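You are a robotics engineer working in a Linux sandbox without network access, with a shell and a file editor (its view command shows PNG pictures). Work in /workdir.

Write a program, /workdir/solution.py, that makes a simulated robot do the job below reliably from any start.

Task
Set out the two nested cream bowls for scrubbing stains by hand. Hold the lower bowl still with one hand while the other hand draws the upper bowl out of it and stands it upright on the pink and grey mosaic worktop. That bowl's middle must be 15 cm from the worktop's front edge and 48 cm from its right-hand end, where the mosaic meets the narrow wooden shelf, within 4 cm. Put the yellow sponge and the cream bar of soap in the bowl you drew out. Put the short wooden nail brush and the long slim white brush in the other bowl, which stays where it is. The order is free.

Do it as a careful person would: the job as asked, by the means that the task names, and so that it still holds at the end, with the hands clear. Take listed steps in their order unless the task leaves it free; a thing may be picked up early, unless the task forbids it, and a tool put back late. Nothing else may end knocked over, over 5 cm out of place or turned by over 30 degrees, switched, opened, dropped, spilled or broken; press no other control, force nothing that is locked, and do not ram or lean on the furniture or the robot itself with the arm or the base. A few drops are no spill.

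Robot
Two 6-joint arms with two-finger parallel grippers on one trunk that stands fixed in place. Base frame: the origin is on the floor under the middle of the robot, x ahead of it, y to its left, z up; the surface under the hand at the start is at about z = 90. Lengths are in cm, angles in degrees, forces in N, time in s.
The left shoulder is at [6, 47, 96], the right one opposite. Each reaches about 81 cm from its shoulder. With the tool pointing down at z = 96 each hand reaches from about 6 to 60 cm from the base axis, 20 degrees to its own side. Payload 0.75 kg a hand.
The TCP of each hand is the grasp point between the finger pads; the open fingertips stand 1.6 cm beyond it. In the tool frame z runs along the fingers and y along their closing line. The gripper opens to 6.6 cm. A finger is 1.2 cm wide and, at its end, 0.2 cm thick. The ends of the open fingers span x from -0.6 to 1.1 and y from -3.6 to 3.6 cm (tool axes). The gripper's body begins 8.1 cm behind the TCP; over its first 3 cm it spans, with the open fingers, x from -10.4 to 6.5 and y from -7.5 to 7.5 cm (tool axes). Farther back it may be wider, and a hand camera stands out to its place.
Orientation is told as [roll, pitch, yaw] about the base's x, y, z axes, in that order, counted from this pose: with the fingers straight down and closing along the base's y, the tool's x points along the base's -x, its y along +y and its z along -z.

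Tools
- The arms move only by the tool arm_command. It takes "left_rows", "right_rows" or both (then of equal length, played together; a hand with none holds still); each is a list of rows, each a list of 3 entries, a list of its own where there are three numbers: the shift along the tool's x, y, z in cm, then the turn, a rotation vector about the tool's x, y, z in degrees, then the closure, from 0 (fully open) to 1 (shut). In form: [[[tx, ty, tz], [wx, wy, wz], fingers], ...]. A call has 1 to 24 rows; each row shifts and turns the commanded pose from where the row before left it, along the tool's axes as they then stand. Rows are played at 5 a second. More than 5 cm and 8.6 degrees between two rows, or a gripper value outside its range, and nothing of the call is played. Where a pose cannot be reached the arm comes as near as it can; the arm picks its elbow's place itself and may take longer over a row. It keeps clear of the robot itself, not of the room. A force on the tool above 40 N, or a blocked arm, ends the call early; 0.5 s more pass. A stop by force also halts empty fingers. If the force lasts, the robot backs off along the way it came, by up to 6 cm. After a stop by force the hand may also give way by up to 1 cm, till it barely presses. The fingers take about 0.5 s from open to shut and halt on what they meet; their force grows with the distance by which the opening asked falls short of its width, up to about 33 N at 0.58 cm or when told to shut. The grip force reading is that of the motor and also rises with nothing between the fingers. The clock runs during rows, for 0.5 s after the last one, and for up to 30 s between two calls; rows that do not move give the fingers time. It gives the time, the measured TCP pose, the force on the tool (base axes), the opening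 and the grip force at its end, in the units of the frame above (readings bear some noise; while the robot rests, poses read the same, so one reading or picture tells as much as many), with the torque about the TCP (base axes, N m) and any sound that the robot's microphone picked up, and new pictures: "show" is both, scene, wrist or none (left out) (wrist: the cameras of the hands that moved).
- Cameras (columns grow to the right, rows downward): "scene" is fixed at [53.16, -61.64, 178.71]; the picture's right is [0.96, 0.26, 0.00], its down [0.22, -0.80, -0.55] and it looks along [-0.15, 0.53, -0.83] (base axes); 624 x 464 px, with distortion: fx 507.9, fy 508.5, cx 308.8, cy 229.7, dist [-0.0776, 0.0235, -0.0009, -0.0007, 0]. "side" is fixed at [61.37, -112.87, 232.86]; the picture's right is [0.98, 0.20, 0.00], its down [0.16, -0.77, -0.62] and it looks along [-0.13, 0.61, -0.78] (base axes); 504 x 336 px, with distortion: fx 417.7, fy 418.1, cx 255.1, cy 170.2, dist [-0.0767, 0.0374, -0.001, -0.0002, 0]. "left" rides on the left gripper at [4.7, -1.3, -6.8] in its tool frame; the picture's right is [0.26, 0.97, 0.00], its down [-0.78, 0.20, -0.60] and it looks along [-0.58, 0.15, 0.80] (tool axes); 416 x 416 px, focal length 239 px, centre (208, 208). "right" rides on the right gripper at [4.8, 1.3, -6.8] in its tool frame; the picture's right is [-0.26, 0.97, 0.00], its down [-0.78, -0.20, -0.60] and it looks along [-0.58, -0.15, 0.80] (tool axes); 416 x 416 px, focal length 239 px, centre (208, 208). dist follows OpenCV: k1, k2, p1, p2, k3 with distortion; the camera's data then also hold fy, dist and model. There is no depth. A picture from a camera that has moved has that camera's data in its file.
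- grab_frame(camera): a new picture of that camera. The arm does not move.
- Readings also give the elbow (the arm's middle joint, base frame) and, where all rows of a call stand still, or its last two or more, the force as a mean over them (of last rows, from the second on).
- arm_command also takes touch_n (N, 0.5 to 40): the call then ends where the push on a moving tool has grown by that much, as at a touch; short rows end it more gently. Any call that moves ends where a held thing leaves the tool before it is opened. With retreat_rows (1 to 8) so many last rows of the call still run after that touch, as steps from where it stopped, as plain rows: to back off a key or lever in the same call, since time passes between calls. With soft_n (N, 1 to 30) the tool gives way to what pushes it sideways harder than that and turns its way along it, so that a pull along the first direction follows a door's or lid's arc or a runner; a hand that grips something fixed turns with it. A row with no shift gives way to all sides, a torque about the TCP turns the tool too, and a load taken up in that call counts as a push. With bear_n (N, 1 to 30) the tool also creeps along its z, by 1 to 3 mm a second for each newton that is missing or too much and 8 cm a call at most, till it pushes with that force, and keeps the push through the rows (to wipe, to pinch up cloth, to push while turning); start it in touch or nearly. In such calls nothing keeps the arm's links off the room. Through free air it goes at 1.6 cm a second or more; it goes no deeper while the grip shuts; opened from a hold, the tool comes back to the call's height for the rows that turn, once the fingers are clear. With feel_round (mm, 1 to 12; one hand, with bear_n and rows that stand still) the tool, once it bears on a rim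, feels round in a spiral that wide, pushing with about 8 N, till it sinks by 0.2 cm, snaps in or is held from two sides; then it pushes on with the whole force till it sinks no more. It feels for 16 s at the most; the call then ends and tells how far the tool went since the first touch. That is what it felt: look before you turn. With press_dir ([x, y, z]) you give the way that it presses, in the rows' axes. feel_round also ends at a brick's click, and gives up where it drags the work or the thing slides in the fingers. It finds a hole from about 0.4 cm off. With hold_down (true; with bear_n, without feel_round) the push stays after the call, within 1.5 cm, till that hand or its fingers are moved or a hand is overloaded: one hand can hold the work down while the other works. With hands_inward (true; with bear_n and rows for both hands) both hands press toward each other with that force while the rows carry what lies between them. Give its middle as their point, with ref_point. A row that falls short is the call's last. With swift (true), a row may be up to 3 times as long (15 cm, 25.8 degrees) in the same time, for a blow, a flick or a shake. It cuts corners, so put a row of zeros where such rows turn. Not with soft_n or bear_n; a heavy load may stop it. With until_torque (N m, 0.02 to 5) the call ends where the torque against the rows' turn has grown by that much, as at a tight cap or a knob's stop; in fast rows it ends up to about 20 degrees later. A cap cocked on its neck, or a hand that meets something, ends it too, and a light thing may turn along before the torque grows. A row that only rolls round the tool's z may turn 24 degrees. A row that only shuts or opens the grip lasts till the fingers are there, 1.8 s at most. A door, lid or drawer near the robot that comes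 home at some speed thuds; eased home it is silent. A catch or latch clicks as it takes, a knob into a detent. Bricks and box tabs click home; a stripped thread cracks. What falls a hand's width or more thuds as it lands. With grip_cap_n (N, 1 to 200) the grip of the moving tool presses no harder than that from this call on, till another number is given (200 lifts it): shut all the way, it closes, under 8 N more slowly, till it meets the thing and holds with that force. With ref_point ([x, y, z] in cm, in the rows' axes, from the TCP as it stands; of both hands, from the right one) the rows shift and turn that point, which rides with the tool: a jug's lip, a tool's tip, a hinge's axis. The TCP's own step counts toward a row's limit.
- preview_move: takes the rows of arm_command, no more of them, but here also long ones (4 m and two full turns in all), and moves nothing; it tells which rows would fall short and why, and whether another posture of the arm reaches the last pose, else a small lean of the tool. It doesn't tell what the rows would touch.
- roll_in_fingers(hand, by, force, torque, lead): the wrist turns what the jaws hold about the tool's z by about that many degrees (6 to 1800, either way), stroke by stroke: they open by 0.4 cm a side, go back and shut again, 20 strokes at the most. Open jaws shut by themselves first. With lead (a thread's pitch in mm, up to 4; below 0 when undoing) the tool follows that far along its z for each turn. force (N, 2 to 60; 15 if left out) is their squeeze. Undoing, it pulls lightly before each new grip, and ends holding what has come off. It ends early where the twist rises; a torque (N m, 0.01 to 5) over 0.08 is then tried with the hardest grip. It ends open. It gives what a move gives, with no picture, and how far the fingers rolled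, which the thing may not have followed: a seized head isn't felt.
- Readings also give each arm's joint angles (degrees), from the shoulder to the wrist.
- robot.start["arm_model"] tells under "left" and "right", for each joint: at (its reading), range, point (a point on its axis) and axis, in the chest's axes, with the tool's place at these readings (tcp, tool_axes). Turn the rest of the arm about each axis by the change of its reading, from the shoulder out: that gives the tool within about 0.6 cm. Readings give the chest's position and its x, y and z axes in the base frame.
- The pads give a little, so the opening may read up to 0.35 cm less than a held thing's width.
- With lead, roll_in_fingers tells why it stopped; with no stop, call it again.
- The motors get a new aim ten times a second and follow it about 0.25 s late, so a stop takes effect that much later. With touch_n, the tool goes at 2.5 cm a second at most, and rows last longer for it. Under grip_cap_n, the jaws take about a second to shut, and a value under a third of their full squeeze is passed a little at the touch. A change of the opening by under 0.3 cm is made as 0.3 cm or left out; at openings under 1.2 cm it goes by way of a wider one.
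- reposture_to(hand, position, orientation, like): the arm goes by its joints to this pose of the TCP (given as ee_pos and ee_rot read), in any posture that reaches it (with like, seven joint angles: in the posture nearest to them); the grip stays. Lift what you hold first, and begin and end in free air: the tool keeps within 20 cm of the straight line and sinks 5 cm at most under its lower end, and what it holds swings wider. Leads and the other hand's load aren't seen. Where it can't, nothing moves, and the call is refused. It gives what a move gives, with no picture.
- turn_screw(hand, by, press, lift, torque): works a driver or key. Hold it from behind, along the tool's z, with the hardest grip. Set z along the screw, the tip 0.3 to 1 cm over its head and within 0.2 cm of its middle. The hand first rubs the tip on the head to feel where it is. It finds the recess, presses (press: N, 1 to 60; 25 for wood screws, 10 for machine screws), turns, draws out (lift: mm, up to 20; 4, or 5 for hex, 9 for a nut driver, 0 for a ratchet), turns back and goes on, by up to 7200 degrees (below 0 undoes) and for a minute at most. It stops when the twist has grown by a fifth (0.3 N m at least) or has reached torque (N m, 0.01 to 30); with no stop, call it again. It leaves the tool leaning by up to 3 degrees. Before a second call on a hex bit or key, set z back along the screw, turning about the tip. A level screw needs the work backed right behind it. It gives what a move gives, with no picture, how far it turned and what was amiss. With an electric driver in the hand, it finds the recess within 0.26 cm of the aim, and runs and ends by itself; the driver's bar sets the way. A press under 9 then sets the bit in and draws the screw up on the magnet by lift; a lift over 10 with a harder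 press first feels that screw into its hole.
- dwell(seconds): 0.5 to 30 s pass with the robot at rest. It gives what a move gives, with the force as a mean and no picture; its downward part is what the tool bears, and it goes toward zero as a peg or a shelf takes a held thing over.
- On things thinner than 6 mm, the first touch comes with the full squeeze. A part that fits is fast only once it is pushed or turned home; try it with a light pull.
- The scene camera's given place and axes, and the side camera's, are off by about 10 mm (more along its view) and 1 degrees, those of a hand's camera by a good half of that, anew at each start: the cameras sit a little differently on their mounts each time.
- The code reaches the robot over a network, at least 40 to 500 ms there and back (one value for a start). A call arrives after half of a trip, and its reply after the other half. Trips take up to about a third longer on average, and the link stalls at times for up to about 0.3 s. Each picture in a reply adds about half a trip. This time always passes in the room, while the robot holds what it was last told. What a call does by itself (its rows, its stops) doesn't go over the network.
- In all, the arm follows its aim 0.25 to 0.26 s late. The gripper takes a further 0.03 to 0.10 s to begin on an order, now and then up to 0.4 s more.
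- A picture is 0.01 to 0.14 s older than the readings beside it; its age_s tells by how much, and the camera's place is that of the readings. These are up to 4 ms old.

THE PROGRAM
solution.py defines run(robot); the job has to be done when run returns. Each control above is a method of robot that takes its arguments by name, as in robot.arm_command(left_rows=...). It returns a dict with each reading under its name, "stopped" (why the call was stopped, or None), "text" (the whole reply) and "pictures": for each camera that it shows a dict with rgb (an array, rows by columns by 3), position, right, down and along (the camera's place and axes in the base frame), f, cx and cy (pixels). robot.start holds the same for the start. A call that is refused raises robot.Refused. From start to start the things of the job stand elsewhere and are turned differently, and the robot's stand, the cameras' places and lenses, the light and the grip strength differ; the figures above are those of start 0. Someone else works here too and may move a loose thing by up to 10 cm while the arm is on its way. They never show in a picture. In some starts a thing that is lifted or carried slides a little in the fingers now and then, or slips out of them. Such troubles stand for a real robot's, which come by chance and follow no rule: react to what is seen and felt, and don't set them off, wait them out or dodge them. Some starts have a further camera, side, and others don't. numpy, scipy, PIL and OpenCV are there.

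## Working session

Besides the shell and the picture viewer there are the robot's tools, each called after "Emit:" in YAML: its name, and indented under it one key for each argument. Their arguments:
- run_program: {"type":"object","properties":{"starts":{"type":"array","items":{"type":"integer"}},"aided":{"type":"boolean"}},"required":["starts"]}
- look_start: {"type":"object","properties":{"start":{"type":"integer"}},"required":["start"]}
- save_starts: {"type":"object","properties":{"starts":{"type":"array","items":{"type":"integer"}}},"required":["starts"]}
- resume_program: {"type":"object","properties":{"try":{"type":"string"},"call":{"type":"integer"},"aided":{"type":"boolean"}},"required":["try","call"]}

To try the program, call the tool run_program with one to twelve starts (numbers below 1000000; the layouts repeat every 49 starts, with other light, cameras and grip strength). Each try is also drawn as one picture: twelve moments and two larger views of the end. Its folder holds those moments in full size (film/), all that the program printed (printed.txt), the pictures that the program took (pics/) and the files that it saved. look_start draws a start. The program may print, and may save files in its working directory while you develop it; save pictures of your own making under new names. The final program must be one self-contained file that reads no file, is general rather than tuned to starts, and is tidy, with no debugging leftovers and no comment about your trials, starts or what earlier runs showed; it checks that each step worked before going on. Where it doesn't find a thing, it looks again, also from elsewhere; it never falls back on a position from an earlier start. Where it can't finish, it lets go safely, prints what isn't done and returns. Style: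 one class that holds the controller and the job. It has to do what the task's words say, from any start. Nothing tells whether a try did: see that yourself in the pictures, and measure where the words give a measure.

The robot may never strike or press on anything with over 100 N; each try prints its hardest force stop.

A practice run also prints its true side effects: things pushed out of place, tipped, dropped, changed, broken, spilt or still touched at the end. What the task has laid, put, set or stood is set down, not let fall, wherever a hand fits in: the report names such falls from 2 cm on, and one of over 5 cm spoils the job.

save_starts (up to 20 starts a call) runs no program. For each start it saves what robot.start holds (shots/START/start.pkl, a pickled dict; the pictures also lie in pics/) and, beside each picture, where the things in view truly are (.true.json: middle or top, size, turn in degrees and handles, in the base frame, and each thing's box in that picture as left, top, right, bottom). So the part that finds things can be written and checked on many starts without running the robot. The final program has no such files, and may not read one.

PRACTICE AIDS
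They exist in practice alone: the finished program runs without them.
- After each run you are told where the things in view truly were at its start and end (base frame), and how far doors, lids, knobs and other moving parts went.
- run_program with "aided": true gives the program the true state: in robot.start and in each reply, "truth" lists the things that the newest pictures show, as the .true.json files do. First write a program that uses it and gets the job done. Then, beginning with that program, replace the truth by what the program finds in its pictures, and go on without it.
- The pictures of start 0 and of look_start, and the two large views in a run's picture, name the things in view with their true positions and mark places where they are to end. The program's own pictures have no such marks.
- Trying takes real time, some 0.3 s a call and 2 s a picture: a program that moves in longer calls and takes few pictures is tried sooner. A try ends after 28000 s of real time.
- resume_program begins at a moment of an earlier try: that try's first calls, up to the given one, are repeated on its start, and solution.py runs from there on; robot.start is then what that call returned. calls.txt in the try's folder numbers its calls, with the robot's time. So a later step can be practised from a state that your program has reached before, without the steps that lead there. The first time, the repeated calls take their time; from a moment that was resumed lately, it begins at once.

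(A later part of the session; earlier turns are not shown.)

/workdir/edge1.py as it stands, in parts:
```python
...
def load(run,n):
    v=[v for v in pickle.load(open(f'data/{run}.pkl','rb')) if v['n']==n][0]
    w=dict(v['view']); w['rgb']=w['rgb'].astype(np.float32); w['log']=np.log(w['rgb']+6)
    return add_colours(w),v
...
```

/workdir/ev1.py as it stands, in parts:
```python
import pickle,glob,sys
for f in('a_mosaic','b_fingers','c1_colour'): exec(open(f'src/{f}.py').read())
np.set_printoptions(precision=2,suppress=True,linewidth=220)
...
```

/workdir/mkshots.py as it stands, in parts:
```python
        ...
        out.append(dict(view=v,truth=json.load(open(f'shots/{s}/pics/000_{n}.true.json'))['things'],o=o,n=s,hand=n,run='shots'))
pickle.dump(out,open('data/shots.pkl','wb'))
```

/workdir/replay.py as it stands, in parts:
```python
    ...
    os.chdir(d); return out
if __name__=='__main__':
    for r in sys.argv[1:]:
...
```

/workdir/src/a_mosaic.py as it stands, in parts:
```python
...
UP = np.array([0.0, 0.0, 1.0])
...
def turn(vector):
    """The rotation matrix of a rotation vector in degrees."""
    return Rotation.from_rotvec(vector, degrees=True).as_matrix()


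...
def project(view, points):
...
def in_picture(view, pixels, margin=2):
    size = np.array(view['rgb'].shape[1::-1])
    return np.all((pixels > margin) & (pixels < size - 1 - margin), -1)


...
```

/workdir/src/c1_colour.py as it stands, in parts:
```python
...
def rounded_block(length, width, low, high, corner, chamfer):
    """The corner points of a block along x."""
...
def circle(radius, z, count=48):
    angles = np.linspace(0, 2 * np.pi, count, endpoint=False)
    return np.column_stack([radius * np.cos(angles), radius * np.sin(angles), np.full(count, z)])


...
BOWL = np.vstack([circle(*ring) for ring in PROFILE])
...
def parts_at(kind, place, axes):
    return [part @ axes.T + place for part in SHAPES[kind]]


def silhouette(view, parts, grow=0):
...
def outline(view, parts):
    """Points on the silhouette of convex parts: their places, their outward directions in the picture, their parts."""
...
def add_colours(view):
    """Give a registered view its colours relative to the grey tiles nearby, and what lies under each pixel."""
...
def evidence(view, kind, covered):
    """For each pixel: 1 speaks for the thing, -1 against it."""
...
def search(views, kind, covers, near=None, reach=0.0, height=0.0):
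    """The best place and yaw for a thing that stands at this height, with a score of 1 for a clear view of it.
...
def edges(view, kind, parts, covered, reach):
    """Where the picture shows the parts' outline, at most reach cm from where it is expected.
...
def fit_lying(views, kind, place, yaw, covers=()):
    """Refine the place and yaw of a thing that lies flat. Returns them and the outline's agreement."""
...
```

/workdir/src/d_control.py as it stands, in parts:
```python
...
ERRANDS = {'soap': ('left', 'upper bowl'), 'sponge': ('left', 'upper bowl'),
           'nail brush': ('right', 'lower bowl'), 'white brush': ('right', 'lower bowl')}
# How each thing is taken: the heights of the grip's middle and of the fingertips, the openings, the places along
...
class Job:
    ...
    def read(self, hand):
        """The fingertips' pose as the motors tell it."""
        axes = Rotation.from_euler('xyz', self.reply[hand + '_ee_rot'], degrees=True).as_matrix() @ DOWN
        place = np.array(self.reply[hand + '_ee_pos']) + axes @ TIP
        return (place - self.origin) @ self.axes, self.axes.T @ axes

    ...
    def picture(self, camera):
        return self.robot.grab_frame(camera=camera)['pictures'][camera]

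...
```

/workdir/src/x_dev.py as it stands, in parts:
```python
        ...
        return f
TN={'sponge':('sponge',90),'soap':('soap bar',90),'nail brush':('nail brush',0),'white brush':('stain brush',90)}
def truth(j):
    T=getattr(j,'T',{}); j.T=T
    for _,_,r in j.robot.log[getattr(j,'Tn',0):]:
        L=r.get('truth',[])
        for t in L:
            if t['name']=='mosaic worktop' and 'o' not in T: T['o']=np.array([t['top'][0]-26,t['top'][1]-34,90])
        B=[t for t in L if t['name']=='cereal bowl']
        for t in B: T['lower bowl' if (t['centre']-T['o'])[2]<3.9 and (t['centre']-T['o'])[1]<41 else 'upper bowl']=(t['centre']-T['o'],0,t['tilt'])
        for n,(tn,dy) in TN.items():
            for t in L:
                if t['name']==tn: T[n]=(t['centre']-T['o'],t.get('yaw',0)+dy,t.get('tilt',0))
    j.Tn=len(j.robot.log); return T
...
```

```bash
cd /workdir && cat runs/014_start0/dev.txt | cut -c1-200 | tail -n +151 | grep -v '^  File\|^    [a-z~]' | head -30; echo; cat runs/014_start4/dev.txt | cut -c1-200 | grep -v '^  File\|^    [a-z~]'| tail -n +8
```

```text
340 476s watch left sponge True l [28.16 55.81 12.23] lag [-0.12 -0.05  0.23] w 6.58 
      sponge true [28.  46.5  1.4] t0 err [ 0.46  0.02 -0.  ] -1
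Traceback (most recent call last):
<run_path>.Trouble: the sponge was not found


13 18s watch_bowl right lower bowl True r [12.96 17.28 13.08] lag [-0.02  0.1  -0.23] w 1.43 
      lower true [14.4 29.   3.4] t0 err [-0.01  0.03 -0.  ] lean [0. 0.]
15 20s watch_bowl right lower bowl True r [12.78 19.73  7.76] lag [-0.08  0.01 -0.12] w 1.43 
      lower true [14.4 29.   3.4] t0 err [-0.01  0.07 -0.  ] lean [0. 0.]
24 30s watch_bowl right lower bowl True r [12.94 21.32  7.02] lag [-0.09  0.14  0.07] w 1.43 
      lower true [14.4 29.3  3.4] t0 err [ 0.02  0.03 -0.  ] lean [0. 0.]
39 47s hold_lower_bowl True l [ 5.32 61.63 19.22] lag [-0.09  0.2   0.26] w 6.60 r [13.12 21.6   6.32] lag [-0.06  0.05  0.35] w 1.47 
      lower true [14.4 29.3  3.4] t0 err [ 0.02  0.03 -0.  ] lean [0. 0.] 
      upper true [14.5 29.7  5.9] t0 err [ 0.04  0.08 -0.  ] lean [0. 0.]
43 56s watch_bowl left upper bowl True l [13.8  36.95 10.8 ] lag [-0.13  0.15 -0.09] w 2.60 
      upper true [14.5 29.7  5.9] t0 err [-0.07 -0.01 -0.  ] lean [0. 0.]
50 65s grip_upper_bowl True l [15.71 36.4   8.21] lag [-0.08 -0.04 -0.04] w 0.34 r [13.18 21.62  6.28] lag [-0.    0.07  0.31] w 1.50 
      lower true [14.4 29.4  3.4] t1 err [ 0.02 -0.07 -0.  ] lean [0. 0.] 
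      upper true [14.4 29.7  5.9] t1 err [ 0.03 -0.01 -0.  ] lean [0. 0.]
52 68s tip_upper_bowl  l [15.54 36.7   8.24] lag [-0.31 -0.03 -1.3 ] w 0.34 r [13.21 21.69  6.25] lag [-0.    0.16  0.31] w 1.55 
      lower true [14.3 29.5  3.4] t0 err [ 0.12 -0.17 -0.  ] lean [0. 0.] 
      upper true [14.  29.8  6.8] t7 err [ 0.43 -0.11 -0.9 ] lean [0. 0.]
55 73s pinch_lower_bowl True l [15.58 36.83  8.27] lag [-0.27  0.11 -1.27] w 0.35 r [13.31 22.55  6.19] lag [0.02 0.21 0.11] w 0.57 
      lower true [14.3 29.6  3.4] t0 err [ 0.12 -0.27 -0.  ] lean [0. 0.] 
      upper true [14.  29.9  6.7] t6 err [ 0.43 -0.21 -0.8 ] lean [0. 0.]
66 89s carry_bowl  l [16.01 54.91  5.4 ] lag [0.42 0.3  0.15] w 0.33 r [13.4  22.62  6.17] lag [0.11 0.28 0.08] w 0.57 
      lower true [14.3 29.6  3.4] t0 err [ 0.12 -0.27 -0.  ] lean [0. 0.] 
      upper true [14.8 48.1  3.5] t1 err [-0.06 -0.05 -0.21] lean [-0.7 -2.1]
67 92s let_go left  l [15.97 54.89  5.41] lag [0.38 0.28 0.17] w 2.63
69 95s let_go right  r [13.41 22.63  6.18] lag [0.12 0.29 0.09] w 1.57
77 106s find_bowls  
      lower true [14.3 29.6  3.4] t0 err [-0.02  0.02 -0.  ] lean [0. 0.] 
      upper true [14.8 48.   3.4] t0 err [ 0.02 -0.01 -0.  ] lean [0. 0.]
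81 111s watch left soap True l [15.89 65.85  8.69] lag [-0.5   0.16 -0.34] w 6.60 
      soap true [19.1 64.2  1. ] t0 err [ 0.07  0.09 -0.  ] 1
86 115s watch left soap True l [19.04 63.89  3.81] lag [-0.21  0.05 -0.13] w 6.60 
      soap true [19.1 64.2  1. ] t0 err [ 0.08  0.08 -0.  ] 0
95 129s take left soap True l [18.98 64.14  8.95] lag [-0.11  0.02 -0.29] w 4.52 
      soap true [19.1 64.2  9.6] t1 err [ 0.19  0.12 -0.09] -1
97 132s watch_bowl left upper bowl True l [14.91 48.84  9.01] lag [ 0.26  0.41 -0.32] w 4.52 
      upper true [14.8 48.   3.4] t0 err [-0.13  0.01 -0.  ] lean [0. 0.]
107 144s let_go left  l [14.79 47.96  2.17] lag [0.2  0.22 0.41] w 5.13
108 146s lay left soap upper bowl True l [14.48 48.44  9.01] lag [ 0.08 -0.04 -0.23] w 5.13 
      soap true [14.8 48.   2.8] t0 err [ 0.11  0.07 -0.04] -0 
      upper true [14.8 48.   3.4] t0 err [-0.13  0.01 -0.  ] lean [0. 0.]
114 152s watch left sponge False l [29.05 59.56  9.29] lag [-0.31 -0.15  0.07] w 6.60 
      sponge true [28.  46.5  1.4] t0 err [ 1.79  0.03 -0.  ] 2
114 152s take left sponge False l [29.05 59.56  9.29] lag [-0.31 -0.15  0.07] w 6.60 
      sponge true [28.  46.5  1.4] t0 err [ 1.79  0.03 -0.  ] 2
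117 152s find sponge  
      sponge true [28.  46.5  1.4] t0 err [-0.3   0.02 -0.  ] 0
121 156s watch left sponge False l [28.83 60.28  9.97] lag [-0.35 -0.31 -0.04] w 6.60 
      sponge true [28.  46.5  1.4] t0 err [ 1.68  0.07 -0.  ] 2
121 156s take left sponge False l [28.83 60.28  9.97] lag [-0.35 -0.31 -0.04] w 6.60 
      sponge true [28.  46.5  1.4] t0 err [ 1.68  0.07 -0.  ] 2
124 156s find sponge  
      sponge true [28.  46.5  1.4] t0 err [-0.32  0.01 -0.  ] 1
128 160s watch left sponge False l [29.12 61.57  9.94] lag [-0.06 -0.16 -0.03] w 6.60 
      sponge true [28.  46.5  1.4] t0 err [ 1.78  0.03 -0.  ] 2
128 160s take left sponge False l [29.12 61.57  9.94] lag [-0.06 -0.16 -0.03] w 6.60 
      sponge true [28.  46.5  1.4] t0 err [ 1.78  0.03 -0.  ] 2
131 160s find sponge  
      sponge true [28.  46.5  1.4] t0 err [-0.39  0.03 -0.  ] 0
135 164s watch left sponge False l [29.27 60.5  10.38] lag [-0.09  0.11  0.27] w 6.60 
      sponge true [28.  46.5  1.4] t0 err [ 1.72  0.05 -0.  ] 2
135 164s take left sponge False l [29.27 60.5  10.38] lag [-0.09  0.11  0.27] w 6.60 
      sponge true [28.  46.5  1.4] t0 err [ 1.72  0.05 -0.  ] 2
138 164s find sponge  
      sponge true [28.  46.5  1.4] t0 err [-0.37  0.01 -0.  ] 0
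142 168s watch left sponge False l [29.27 60.46 10.18] lag [ 0.01 -0.07  0.21] w 6.60 
      sponge true [28.  46.5  1.4] t0 err [ 1.72  0.04 -0.  ] 1
142 168s take left sponge False l [29.27 60.46 10.18] lag [ 0.01 -0.07  0.21] w 6.60 
      sponge true [28.  46.5  1.4] t0 err [ 1.72  0.04 -0.  ] 1
145 168s find sponge  
      sponge true [28.  46.5  1.4] t0 err [-0.35  0.01 -0.  ] 0
149 171s watch left sponge False l [29.3  60.47  9.84] lag [ 0.07 -0.02 -0.25] w 6.60 
      sponge true [28.  46.5  1.4] t0 err [ 1.67  0.04 -0.  ] 1
149 171s take left sponge False l [29.3  60.47  9.84] lag [ 0.07 -0.02 -0.25] w 6.60 
      sponge true [28.  46.5  1.4] t0 err [ 1.67  0.04 -0.  ] 1
152 171s find sponge  
      sponge true [28.  46.5  1.4] t0 err [-0.38  0.01 -0.  ] 0
Traceback (most recent call last):
<run_path>.Trouble: the sponge could not be moved
```

```bash
cd /workdir && cat > lp.py <<'E'
"""lp.py RUN out ncols scale n1 n2 ...: montage of the pictures at these log indices"""
import pickle,sys,cv2,numpy as np
run,out,n,sc=sys.argv[1],sys.argv[2],int(sys.argv[3]),float(sys.argv[4])
ims=[]; cache={}
for a in sys.argv[5:]:
    r=run
    if ':' in a: r,a=a.split(':')
    if r not in cache: cache[r]=pickle.load(open(f'runs/{r}/log.pkl','rb'))
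    L=cache[r]; i=int(a)
    for c,p in L[i][2].get('pictures',{}).items():
        im=cv2.resize(np.ascontiguousarray(np.asarray(p['rgb'],np.uint8)[...,::-1]),None,fx=sc,fy=sc,interpolation=cv2.INTER_CUBIC if sc>1 else cv2.INTER_AREA)
        cv2.putText(im,f'{r[-7:]} {i} {c}',(5,15),0,0.5,(0,255,255),1); ims.append(im)
H=max(i.shape[0] for i in ims);W=max(i.shape[1] for i in ims)
while len(ims)%n: ims.append(np.zeros((H,W,3),np.uint8))
ims=[np.pad(i,((0,H-i.shape[0]),(0,W-i.shape[1]),(0,0))) for i in ims]
cv2.imwrite(out,np.vstack([np.hstack(ims[i:i+n]) for i in range(0,len(ims),n)]))
E
python lp.py 014_start4 v/d.png 3 1 112 113 110 014_start0:338 014_start0:343 014_start0:344
```

```text
(no output)
```

View /workdir/v/d.png

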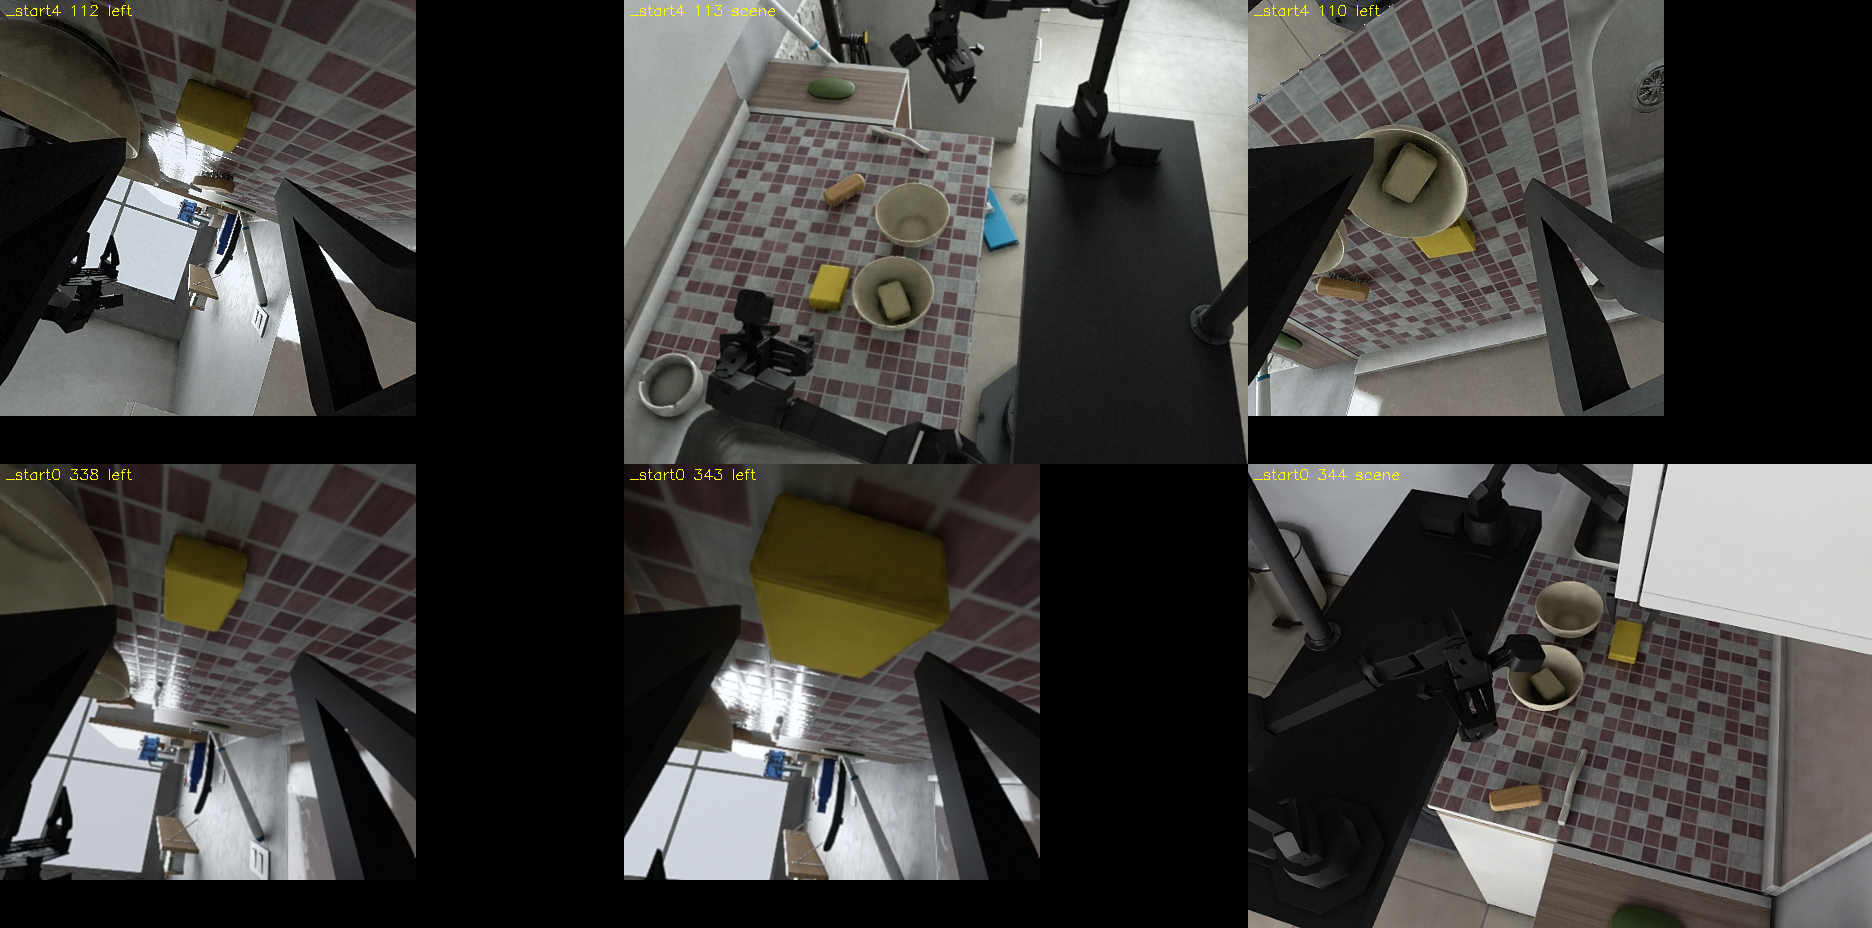

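```bash
cd /workdir && python replay.py 014_start0 014_start4 | cut -c1-1500; python - <<'E'
import json
print([t for t in json.load(open('shots/0/pics/000_scene.true.json'))['things'] if t['name'] in('sponge','soap bar')])
E
cat > edge2.py <<'E'
import pickle,sys,numpy as np,cv2
np.set_printoptions(precision=2,suppress=True,linewidth=220)
for f in('a_mosaic','b_fingers','c1_colour'): exec(open(f'src/{f}.py').read())
TN={'sponge':('sponge',90),'soap':('soap bar',90),'nail brush':('nail brush',0),'white brush':('stain brush',90)}
def load(run,n):
    v=[v for v in pickle.load(open(f'data/{run}.pkl','rb')) if v['n']==n][0]
    w=dict(v['view']); w['rgb']=w['rgb'].astype(np.float32); w['log']=np.log(w['rgb']+6)
    return add_colours(w),v
if __name__=='__main__':
  ims=[]; kind=sys.argv[1]
  for a in sys.argv[2:]:
    run,n=a.split(':'); w,v=load(run,int(n))
    t=[t for t in v['truth'] if t['name']==TN[kind][0]][0]; c=(t['centre']-v['o'])*[1,1,0]; y=t.get('yaw',0)+TN[kind][1]
    print(a,w['quality'],'search',search([w],kind,[],c,12),'fit',fit_lying([w],kind,c,y),'true',c,y)
    parts=parts_at(kind,c,turn(UP*y))
    im=cv2.resize((255*(w['rgb']/255)**.7).astype(np.uint8)[...,::-1],None,fx=1.5,fy=1.5,interpolation=cv2.INTER_CUBIC)
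    for p in project(w,outline(w,parts)[0]): cv2.circle(im,tuple((1.5*p+.25).round().astype(int)),1,(255,0,0),-1)
    e=edges(w,kind,parts,np.zeros((416,416),bool),.5); print(len(e[0]),e[-1])
    for p in e[3]: cv2.circle(im,tuple((1.5*p+.25).round().astype(int)),1,(0,0,255),-1)
    c=evidence(w,kind,np.zeros((416,416),bool)); c=cv2.resize(np.clip(128+c*127,0,255).astype(np.uint8),None,fx=1.5,fy=1.5)
    ims.append(np.vstack([im[:400],np.dstack([c]*3)[:400]]))
  cv2.imwrite('v/c.png',np.hstack(ims))
E
python edge2.py sponge 014_start4:112 014_start0:338 014_start0:343
```

```text
014_start0 [(0, 'f', (0.86, 1620)), (0, 'f', (0.8, 1053)), (2, 'l', (0.83, 1075)), (4, 'l', (0.89, 779)), (6, 'r', (0.91, 1106)), (8, 'r', (0.92, 787)), (13, 'r', (0.89, 410)), (15, 'r', (0.88, 260)), (25, 'r', (0.88, 220)), (38, 'l', (0.73, 310)), (46, 'r', (0.88, 219)), (57, 'l', (0.79, 84)), (67, 'l', (0.88, 1017)), (69, 'r', (0.93, 1044)), (74, 'r', (0.87, 368)), (77, 'r', (0.85, 264)), (85, 'r', (0.86, 243)), (105, 'l', (0.76, 272)), (118, 'l', (0.88, 992)), (120, 'r', (0.94, 1052)), (125, 'r', (0.88, 374)), (129, 'r', (0.86, 269)), (139, 'r', (0.86, 242)), (146, 'l', (0.75, 285)), (161, 'l', (0.88, 1017)), (163, 'r', (0.93, 1036)), (168, 'r', (0.87, 377)), (170, 'r', (0.85, 270)), (179, 'r', (0.85, 250)), (190, 'l', (0.76, 279)), (203, 'l', (0.89, 1008)), (205, 'r', (0.93, 1047)), (210, 'r', (0.87, 385)), (212, 'r', (0.85, 267)), (223, 'r', (0.86, 257)), (235, 'l', (0.76, 266)), (248, 'l', (0.89, 1015)), (250, 'r', (0.94, 1048)), (255, 'r', (0.86, 380)), (258, 'r', (0.85, 260)), (268, 'r', (0.85, 252)), (280, 'l', (0.76, 273)), (293, 'l', (0.89, 1010)), (295, 'r', (0.93, 1060)), (299, 'l', (0.87, 415)), (302, 'l', (0.86, 422)), (306, 'l', (0.87, 535)), (311, 'l', (0.83, 336)), (321, 'l',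 (0.57, 184)), (336, 'l', (0.88, 1036)), (338, 'l', (0.77, 509)), (343, 'l', (0.82, 206)), (350, 'l', (0.89, 1054)), (352, 'r', (0.94, 1044)), (356, 'l', (0.9, 767)), (358, 'r', (0.94, 741)), (362, 'l', (0.87, 783)), (364, 'r', (0.92, 988)), (368, 'l', (0.74, 765)), (370, 'r', (0.91, 860
014_start4 [(0, 'f', (0.9, 1727)), (0, 'f', (0.87, 737)), (2, 'l', (0.89, 1158)), (4, 'l', (0.9, 780)), (6, 'r', (0.91, 1036)), (8, 'r', (0.93, 730)), (13, 'r', (0.91, 391)), (15, 'r', (0.9, 260)), (24, 'r', (0.9, 218)), (43, 'l', (0.7, 127)), (51, 'r', (0.89, 206)), (60, 'l', (0.78, 92)), (73, 'l', (0.91, 975)), (75, 'r', (0.92, 1075)), (79, 'l', (0.82, 667)), (84, 'l', (0.83, 507)), (97, 'l', (0.89, 381)), (110, 'l', (0.9, 1030)), (112, 'l', (0.84, 420)), (115, 'l', (0.85, 415)), (119, 'l', (0.84, 440)), (122, 'l', (0.86, 434)), (126, 'l', (0.86, 466)), (129, 'l', (0.87, 453)), (133, 'l', (0.84, 455)), (136, 'l', (0.84, 460)), (140, 'l', (0.84, 453)), (143, 'l', (0.85, 449)), (147, 'l', (0.85, 448)), (150, 'l', (0.86, 440))]
[{'name': 'sponge', 'centre': [51.0, 11.5, 91.4], 'corners': [[53.9, 6.6, 91.4], [53.9, 15.3, 91.1], [48.1, 15.3, 91.1], [48.1, 6.6, 91.1]], 'top_z': 93.6, 'box': [360, 155, 396, 200]}, {'name': 'soap bar', 'centre': [34.7, 30.9, 91.0], 'size': [4.6, 7.4, 2.0], 'yaw': 67.0, 'tilt': 0, 'foot_top_z': [90.0, 92.0], 'box': [310, 93, 344, 118]}]
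014_start4:112 (0.84, 420) search (0.9276584386825562, array([27.6, 47.3,  0. ]), 84) fit (array([27.97, 48.29,  0.  ]), np.float64(91.59089142047316), np.float64(0.46987951807228917)) true [28.  46.5  0. ] 90
36 55
014_start0:338 (0.77, 509) search (0.9954439401626587, array([28. , 46.1,  0. ]), 90) fit (array([27.98, 46.96,  0.  ]), np.float64(88.83229559841872), np.float64(0.5494505494505495)) true [28.  46.5  0. ] 90
78 88
014_start0:343 (0.82, 206) search (0.9542261362075806, array([28.4, 45.7,  0. ]), 96) fit (array([27.98, 46.12,  0.  ]), np.float64(91.86677283999153), np.float64(0.35344827586206895)) true [28.  46.5  0. ] 90
93 117
```

View /workdir/v/c.png

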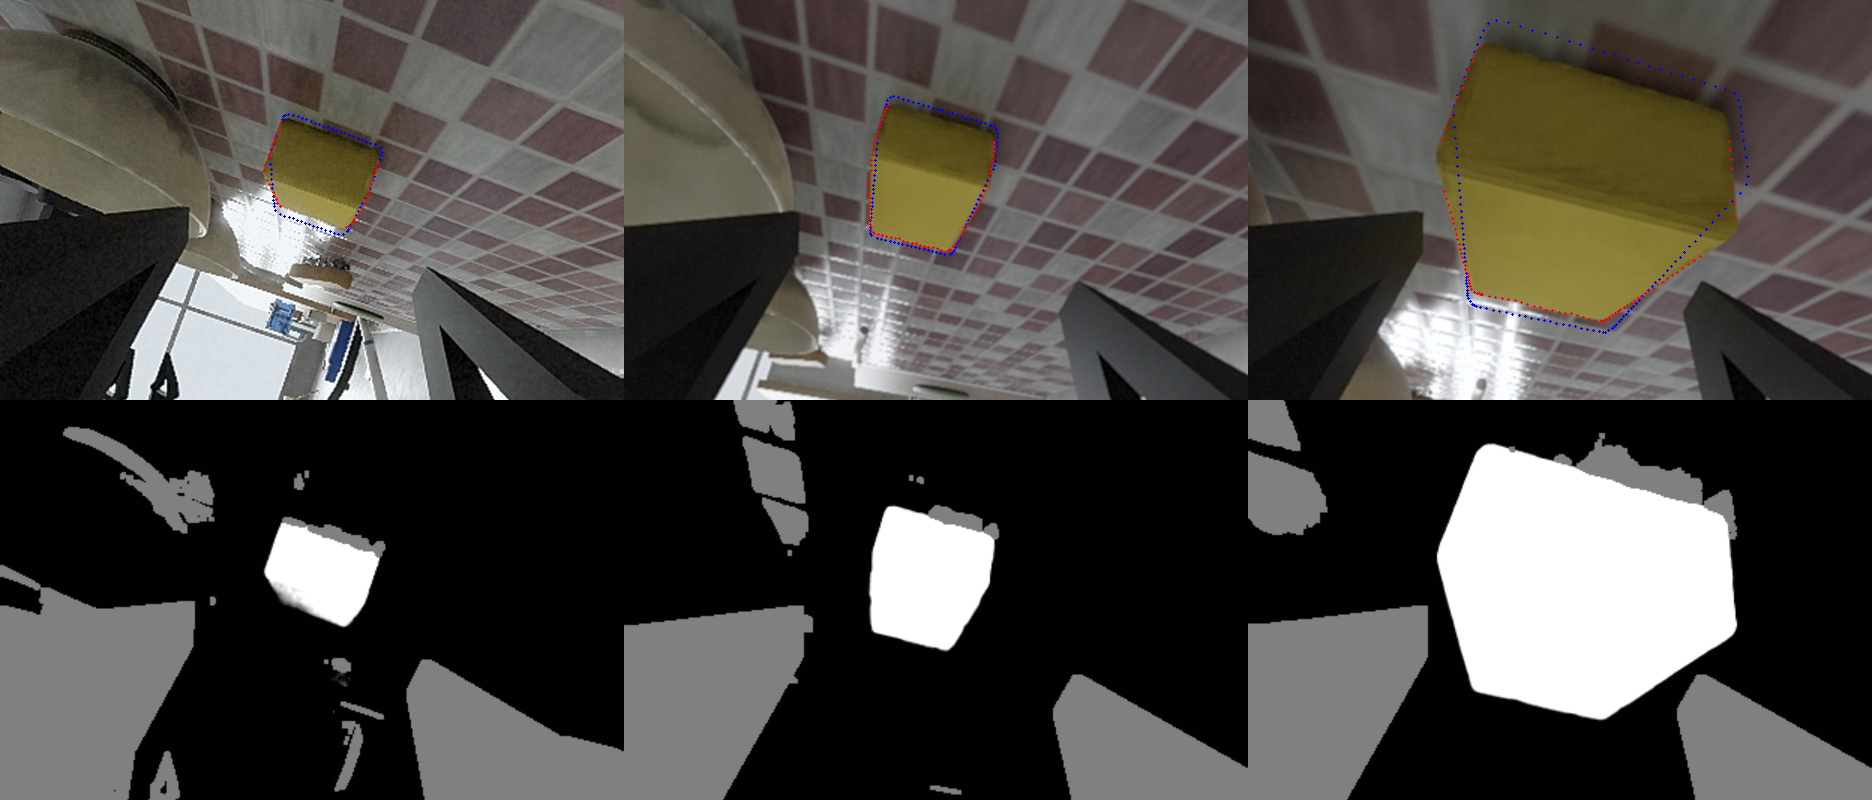

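```bash
cd /workdir && python - <<'E'
import json
for s in range(0,40,3):
    t=[t for t in json.load(open(f'shots/{s}/pics/000_scene.true.json'))['things'] if t['name'] in('sponge',)]
    import numpy as np
    if t: t=t[0]; print(s,(np.array(t['corners'])-t['centre']).round(1).tolist(),t['top_z'],t['centre'][2])
E
```

```text
0 [[2.9, -4.9, 0.0], [2.9, 3.8, -0.3], [-2.9, 3.8, -0.3], [-2.9, -4.9, -0.3]] 93.6 91.4
3 [[2.9, -4.9, 0.0], [2.9, 3.8, -0.3], [-2.9, 3.8, -0.3], [-2.9, -4.9, -0.3]] 93.6 91.4
6 [[2.9, -4.9, 0.0], [2.9, 3.8, -0.3], [-2.9, 3.8, -0.3], [-2.9, -4.9, -0.3]] 93.6 91.4
9 [[2.9, -4.9, 0.0], [2.9, 3.8, -0.3], [-2.9, 3.8, -0.3], [-2.9, -4.9, -0.3]] 93.6 91.4
12 [[2.9, -4.9, 0.0], [2.9, 3.8, -0.3], [-2.9, 3.8, -0.3], [-2.9, -4.9, -0.3]] 93.6 91.4
15 [[2.9, -4.9, 0.0], [2.9, 3.8, -0.3], [-2.9, 3.8, -0.3], [-2.9, -4.9, -0.3]] 93.6 91.4
18 [[2.9, -4.9, 0.0], [2.9, 3.8, -0.3], [-2.9, 3.8, -0.3], [-2.9, -4.9, -0.3]] 93.6 91.4
21 [[2.9, -4.9, 0.0], [2.9, 3.8, -0.3], [-2.9, 3.8, -0.3], [-2.9, -4.9, -0.3]] 93.6 91.4
24 [[2.9, -4.9, 0.0], [2.9, 3.8, -0.3], [-2.9, 3.8, -0.3], [-2.9, -4.9, -0.3]] 93.6 91.4
27 [[2.9, -4.9, 0.0], [2.9, 3.8, -0.3], [-2.9, 3.8, -0.3], [-2.9, -4.9, -0.3]] 93.6 91.4
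30 [[2.9, -4.9, 0.0], [2.9, 3.8, -0.3], [-2.9, 3.8, -0.3], [-2.9, -4.9, -0.3]] 93.6 91.4
33 [[2.9, -4.9, 0.0], [2.9, 3.8, -0.3], [-2.9, 3.8, -0.3], [-2.9, -4.9, -0.3]] 93.6 91.4
36 [[2.9, -4.9, 0.0], [2.9, 3.8, -0.3], [-2.9, 3.8, -0.3], [-2.9, -4.9, -0.3]] 93.6 91.4
39 [[2.9, -4.9, 0.0], [2.9, 3.8, -0.3], [-2.9, 3.8, -0.3], [-2.9, -4.9, -0.3]] 93.6 91.4
```

```bash
cd /workdir && cat > sp1.py <<'E'
from edge2 import *
import glob
D=[]
for f in sorted(glob.glob('data/01[34]*.pkl'))+['data/shots.pkl']:
    L=pickle.load(open(f,'rb')); last=[]
    for d in L:
        if not d['view'] or (f.endswith('shots.pkl') and d['hand']!='scene'): continue
        t=[t for t in d['truth'] if t['name']=='sponge']
        if not t or abs((t[0]['centre']-d['o'])[1]-46.5)>.1: continue
        v=dict(d['view'])
        if any(np.linalg.norm(v['p']-p)<3 for p in last) and 'shots' not in f: continue
        last.append(v['p'])
        v['rgb']=v['rgb'].astype(np.float32); v['log']=np.log(v['rgb']+6); v.setdefault('hidden',np.zeros(v['rgb'].shape[:2],bool)); add_colours(v)
        cov=[]
        for b in d['truth']:
            if b['name']=='cereal bowl': cov+=[BOWL+b['centre']-d['o']-[0,0,3.4]]
        D.append((v,silhouette(v,cov,2),f,d['n']))
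print(len(D))
def shape(x):
    y0,y1,t0,t1,h0,h1,wb,wt,xc,b0,b1=x
    P=rounded_block(2,2,0,1,0.08,0.07)
    u=(P[:,0]+1)/2; z=P[:,2]
    return np.column_stack([28+xc+P[:,1]*(wb+(wt-wb)*z)/2,46.5+(1-z)*(y0+u*(y1-y0))+z*(t0+u*(t1-t0)),z*(h0+u*(h1-h0))+(1-z)*(b0+u*(b1-b0))]),P
x=np.array([-4.9,3.8,-4.3,4.4,2.8,2.8,5.8,5.8,0,0,0.])
for reach in (1,.8,.6,.4,.3,.3):
    F=[]; S,P=shape(x)
    for v,m,f,n in D:
        pts,nm,_,seen,cnt=edges(v,'sponge',[S],m,reach)
        if len(pts)<5: continue
        # barycentric-like: nearest two hull points
        d=np.linalg.norm(pts[:,None]-S,axis=2); a=d.argmin(1)
        F.append((v,pts,nm,seen,a))
    def local(pts):
        from scipy.optimize import fsolve
        q=np.zeros((len(pts),3)); q[:,2]=.5
        for _ in range(8):
            y0,y1,t0,t1,h0,h1,wb,wt,xc,b0,b1=x; u,w,z=q.T
            lo=b0+u*(b1-b0); q[:,2]=z=(pts[:,2]-lo)/(h0+u*(h1-h0)-lo); a=(1-z)*y0+z*t0; b=(1-z)*y1+z*t1; q[:,0]=(pts[:,1]-46.5-a)/(b-a); q[:,1]=(pts[:,0]-28-xc)/((wb+(wt-wb)*z)/2)
        return q
    Q=[local(f[1]) for f in F]
    def res(k):
        y0,y1,t0,t1,h0,h1,wb,wt,xc,b0,b1=k; out=[]
        for (v,pts,nm,seen,a),q in zip(F,Q):
            u,w,z=q.T; p=np.column_stack([28+xc+w*(wb+(wt-wb)*z)/2,46.5+(1-z)*(y0+u*(y1-y0))+z*(t0+u*(t1-t0)),z*(h0+u*(h1-h0))+(1-z)*(b0+u*(b1-b0))])
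            g=v['f'][0]/np.linalg.norm(p-v['p'],axis=1); out.append(np.sum((project(v,p)-seen)*nm,1)/np.hypot(.6,.07*g))
        return np.r_[np.concatenate(out),b0*20,b1*20]
    r=least_squares(res,x,loss='cauchy'); x=r.x; print(x,len(r.fun),np.mean(abs(r.fun)<1.1))
E
python sp1.py
```

```text
102
[-5.6   3.85 -5.04  3.87  1.93  3.7   6.02  6.    0.   -0.02  0.07] 2947 0.827960637936885
[-5.62  3.8  -5.16  3.86  1.82  3.69  5.96  5.96 -0.03  0.01  0.04] 3138 0.8597833014659019
[-5.62  3.8  -5.15  3.86  1.82  3.68  5.96  5.96 -0.03  0.01  0.04] 3165 0.8543443917851501
[-5.64  3.8  -5.15  3.86  1.83  3.69  5.96  5.95 -0.03  0.02  0.04] 3123 0.8744796669868716
[-5.64  3.81 -5.14  3.86  1.83  3.69  5.95  5.95 -0.03  0.02  0.04] 3118 0.881975625400898
[-5.64  3.81 -5.14  3.86  1.83  3.69  5.95  5.95 -0.03  0.01  0.04] 3112 0.8823907455012854
```

```bash
cd /workdir && cat > sp2.py <<'E'
from edge2 import *
import glob
ims=[]; last=[]
for f in sorted(glob.glob('data/01*.pkl'))+['data/008_start0.pkl']:
    for d in pickle.load(open(f,'rb')):
        v=d['view']
        if not v or d['hand']=='fixed': continue
        c=np.array([28,46,1.5]); p=project(v,c); dist=np.linalg.norm(v['p']-c)
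        if not in_picture(v,p,25) or dist>32 or any(np.linalg.norm(v['p']-q)<5 for q in last): continue
        r=int(239*7.5/((c-v['p'])@v['R'][:,2])); im=cv2.getRectSubPix(v['rgb'],(2*r,2*r),tuple(map(float,p)))
        if ((im[...,0]>1.8*im[...,2].astype(float))&(im[...,0]>50)).mean()<.1: continue
        last.append(v['p']); im=cv2.resize((255*(im/255)**.7).astype(np.uint8)[...,::-1],(300,300),interpolation=cv2.INTER_CUBIC); cv2.putText(im,str((v['p']-c).round()),(5,15),0,.5,(255,255,0),1); ims.append(im)
ims=ims[:15]
while len(ims)%5: ims.append(0*ims[0])
cv2.imwrite('v/c.png',np.vstack([np.hstack(ims[i:i+5]) for i in range(0,len(ims),5)]))
E
python sp2.py
```

```text
(no output)
```

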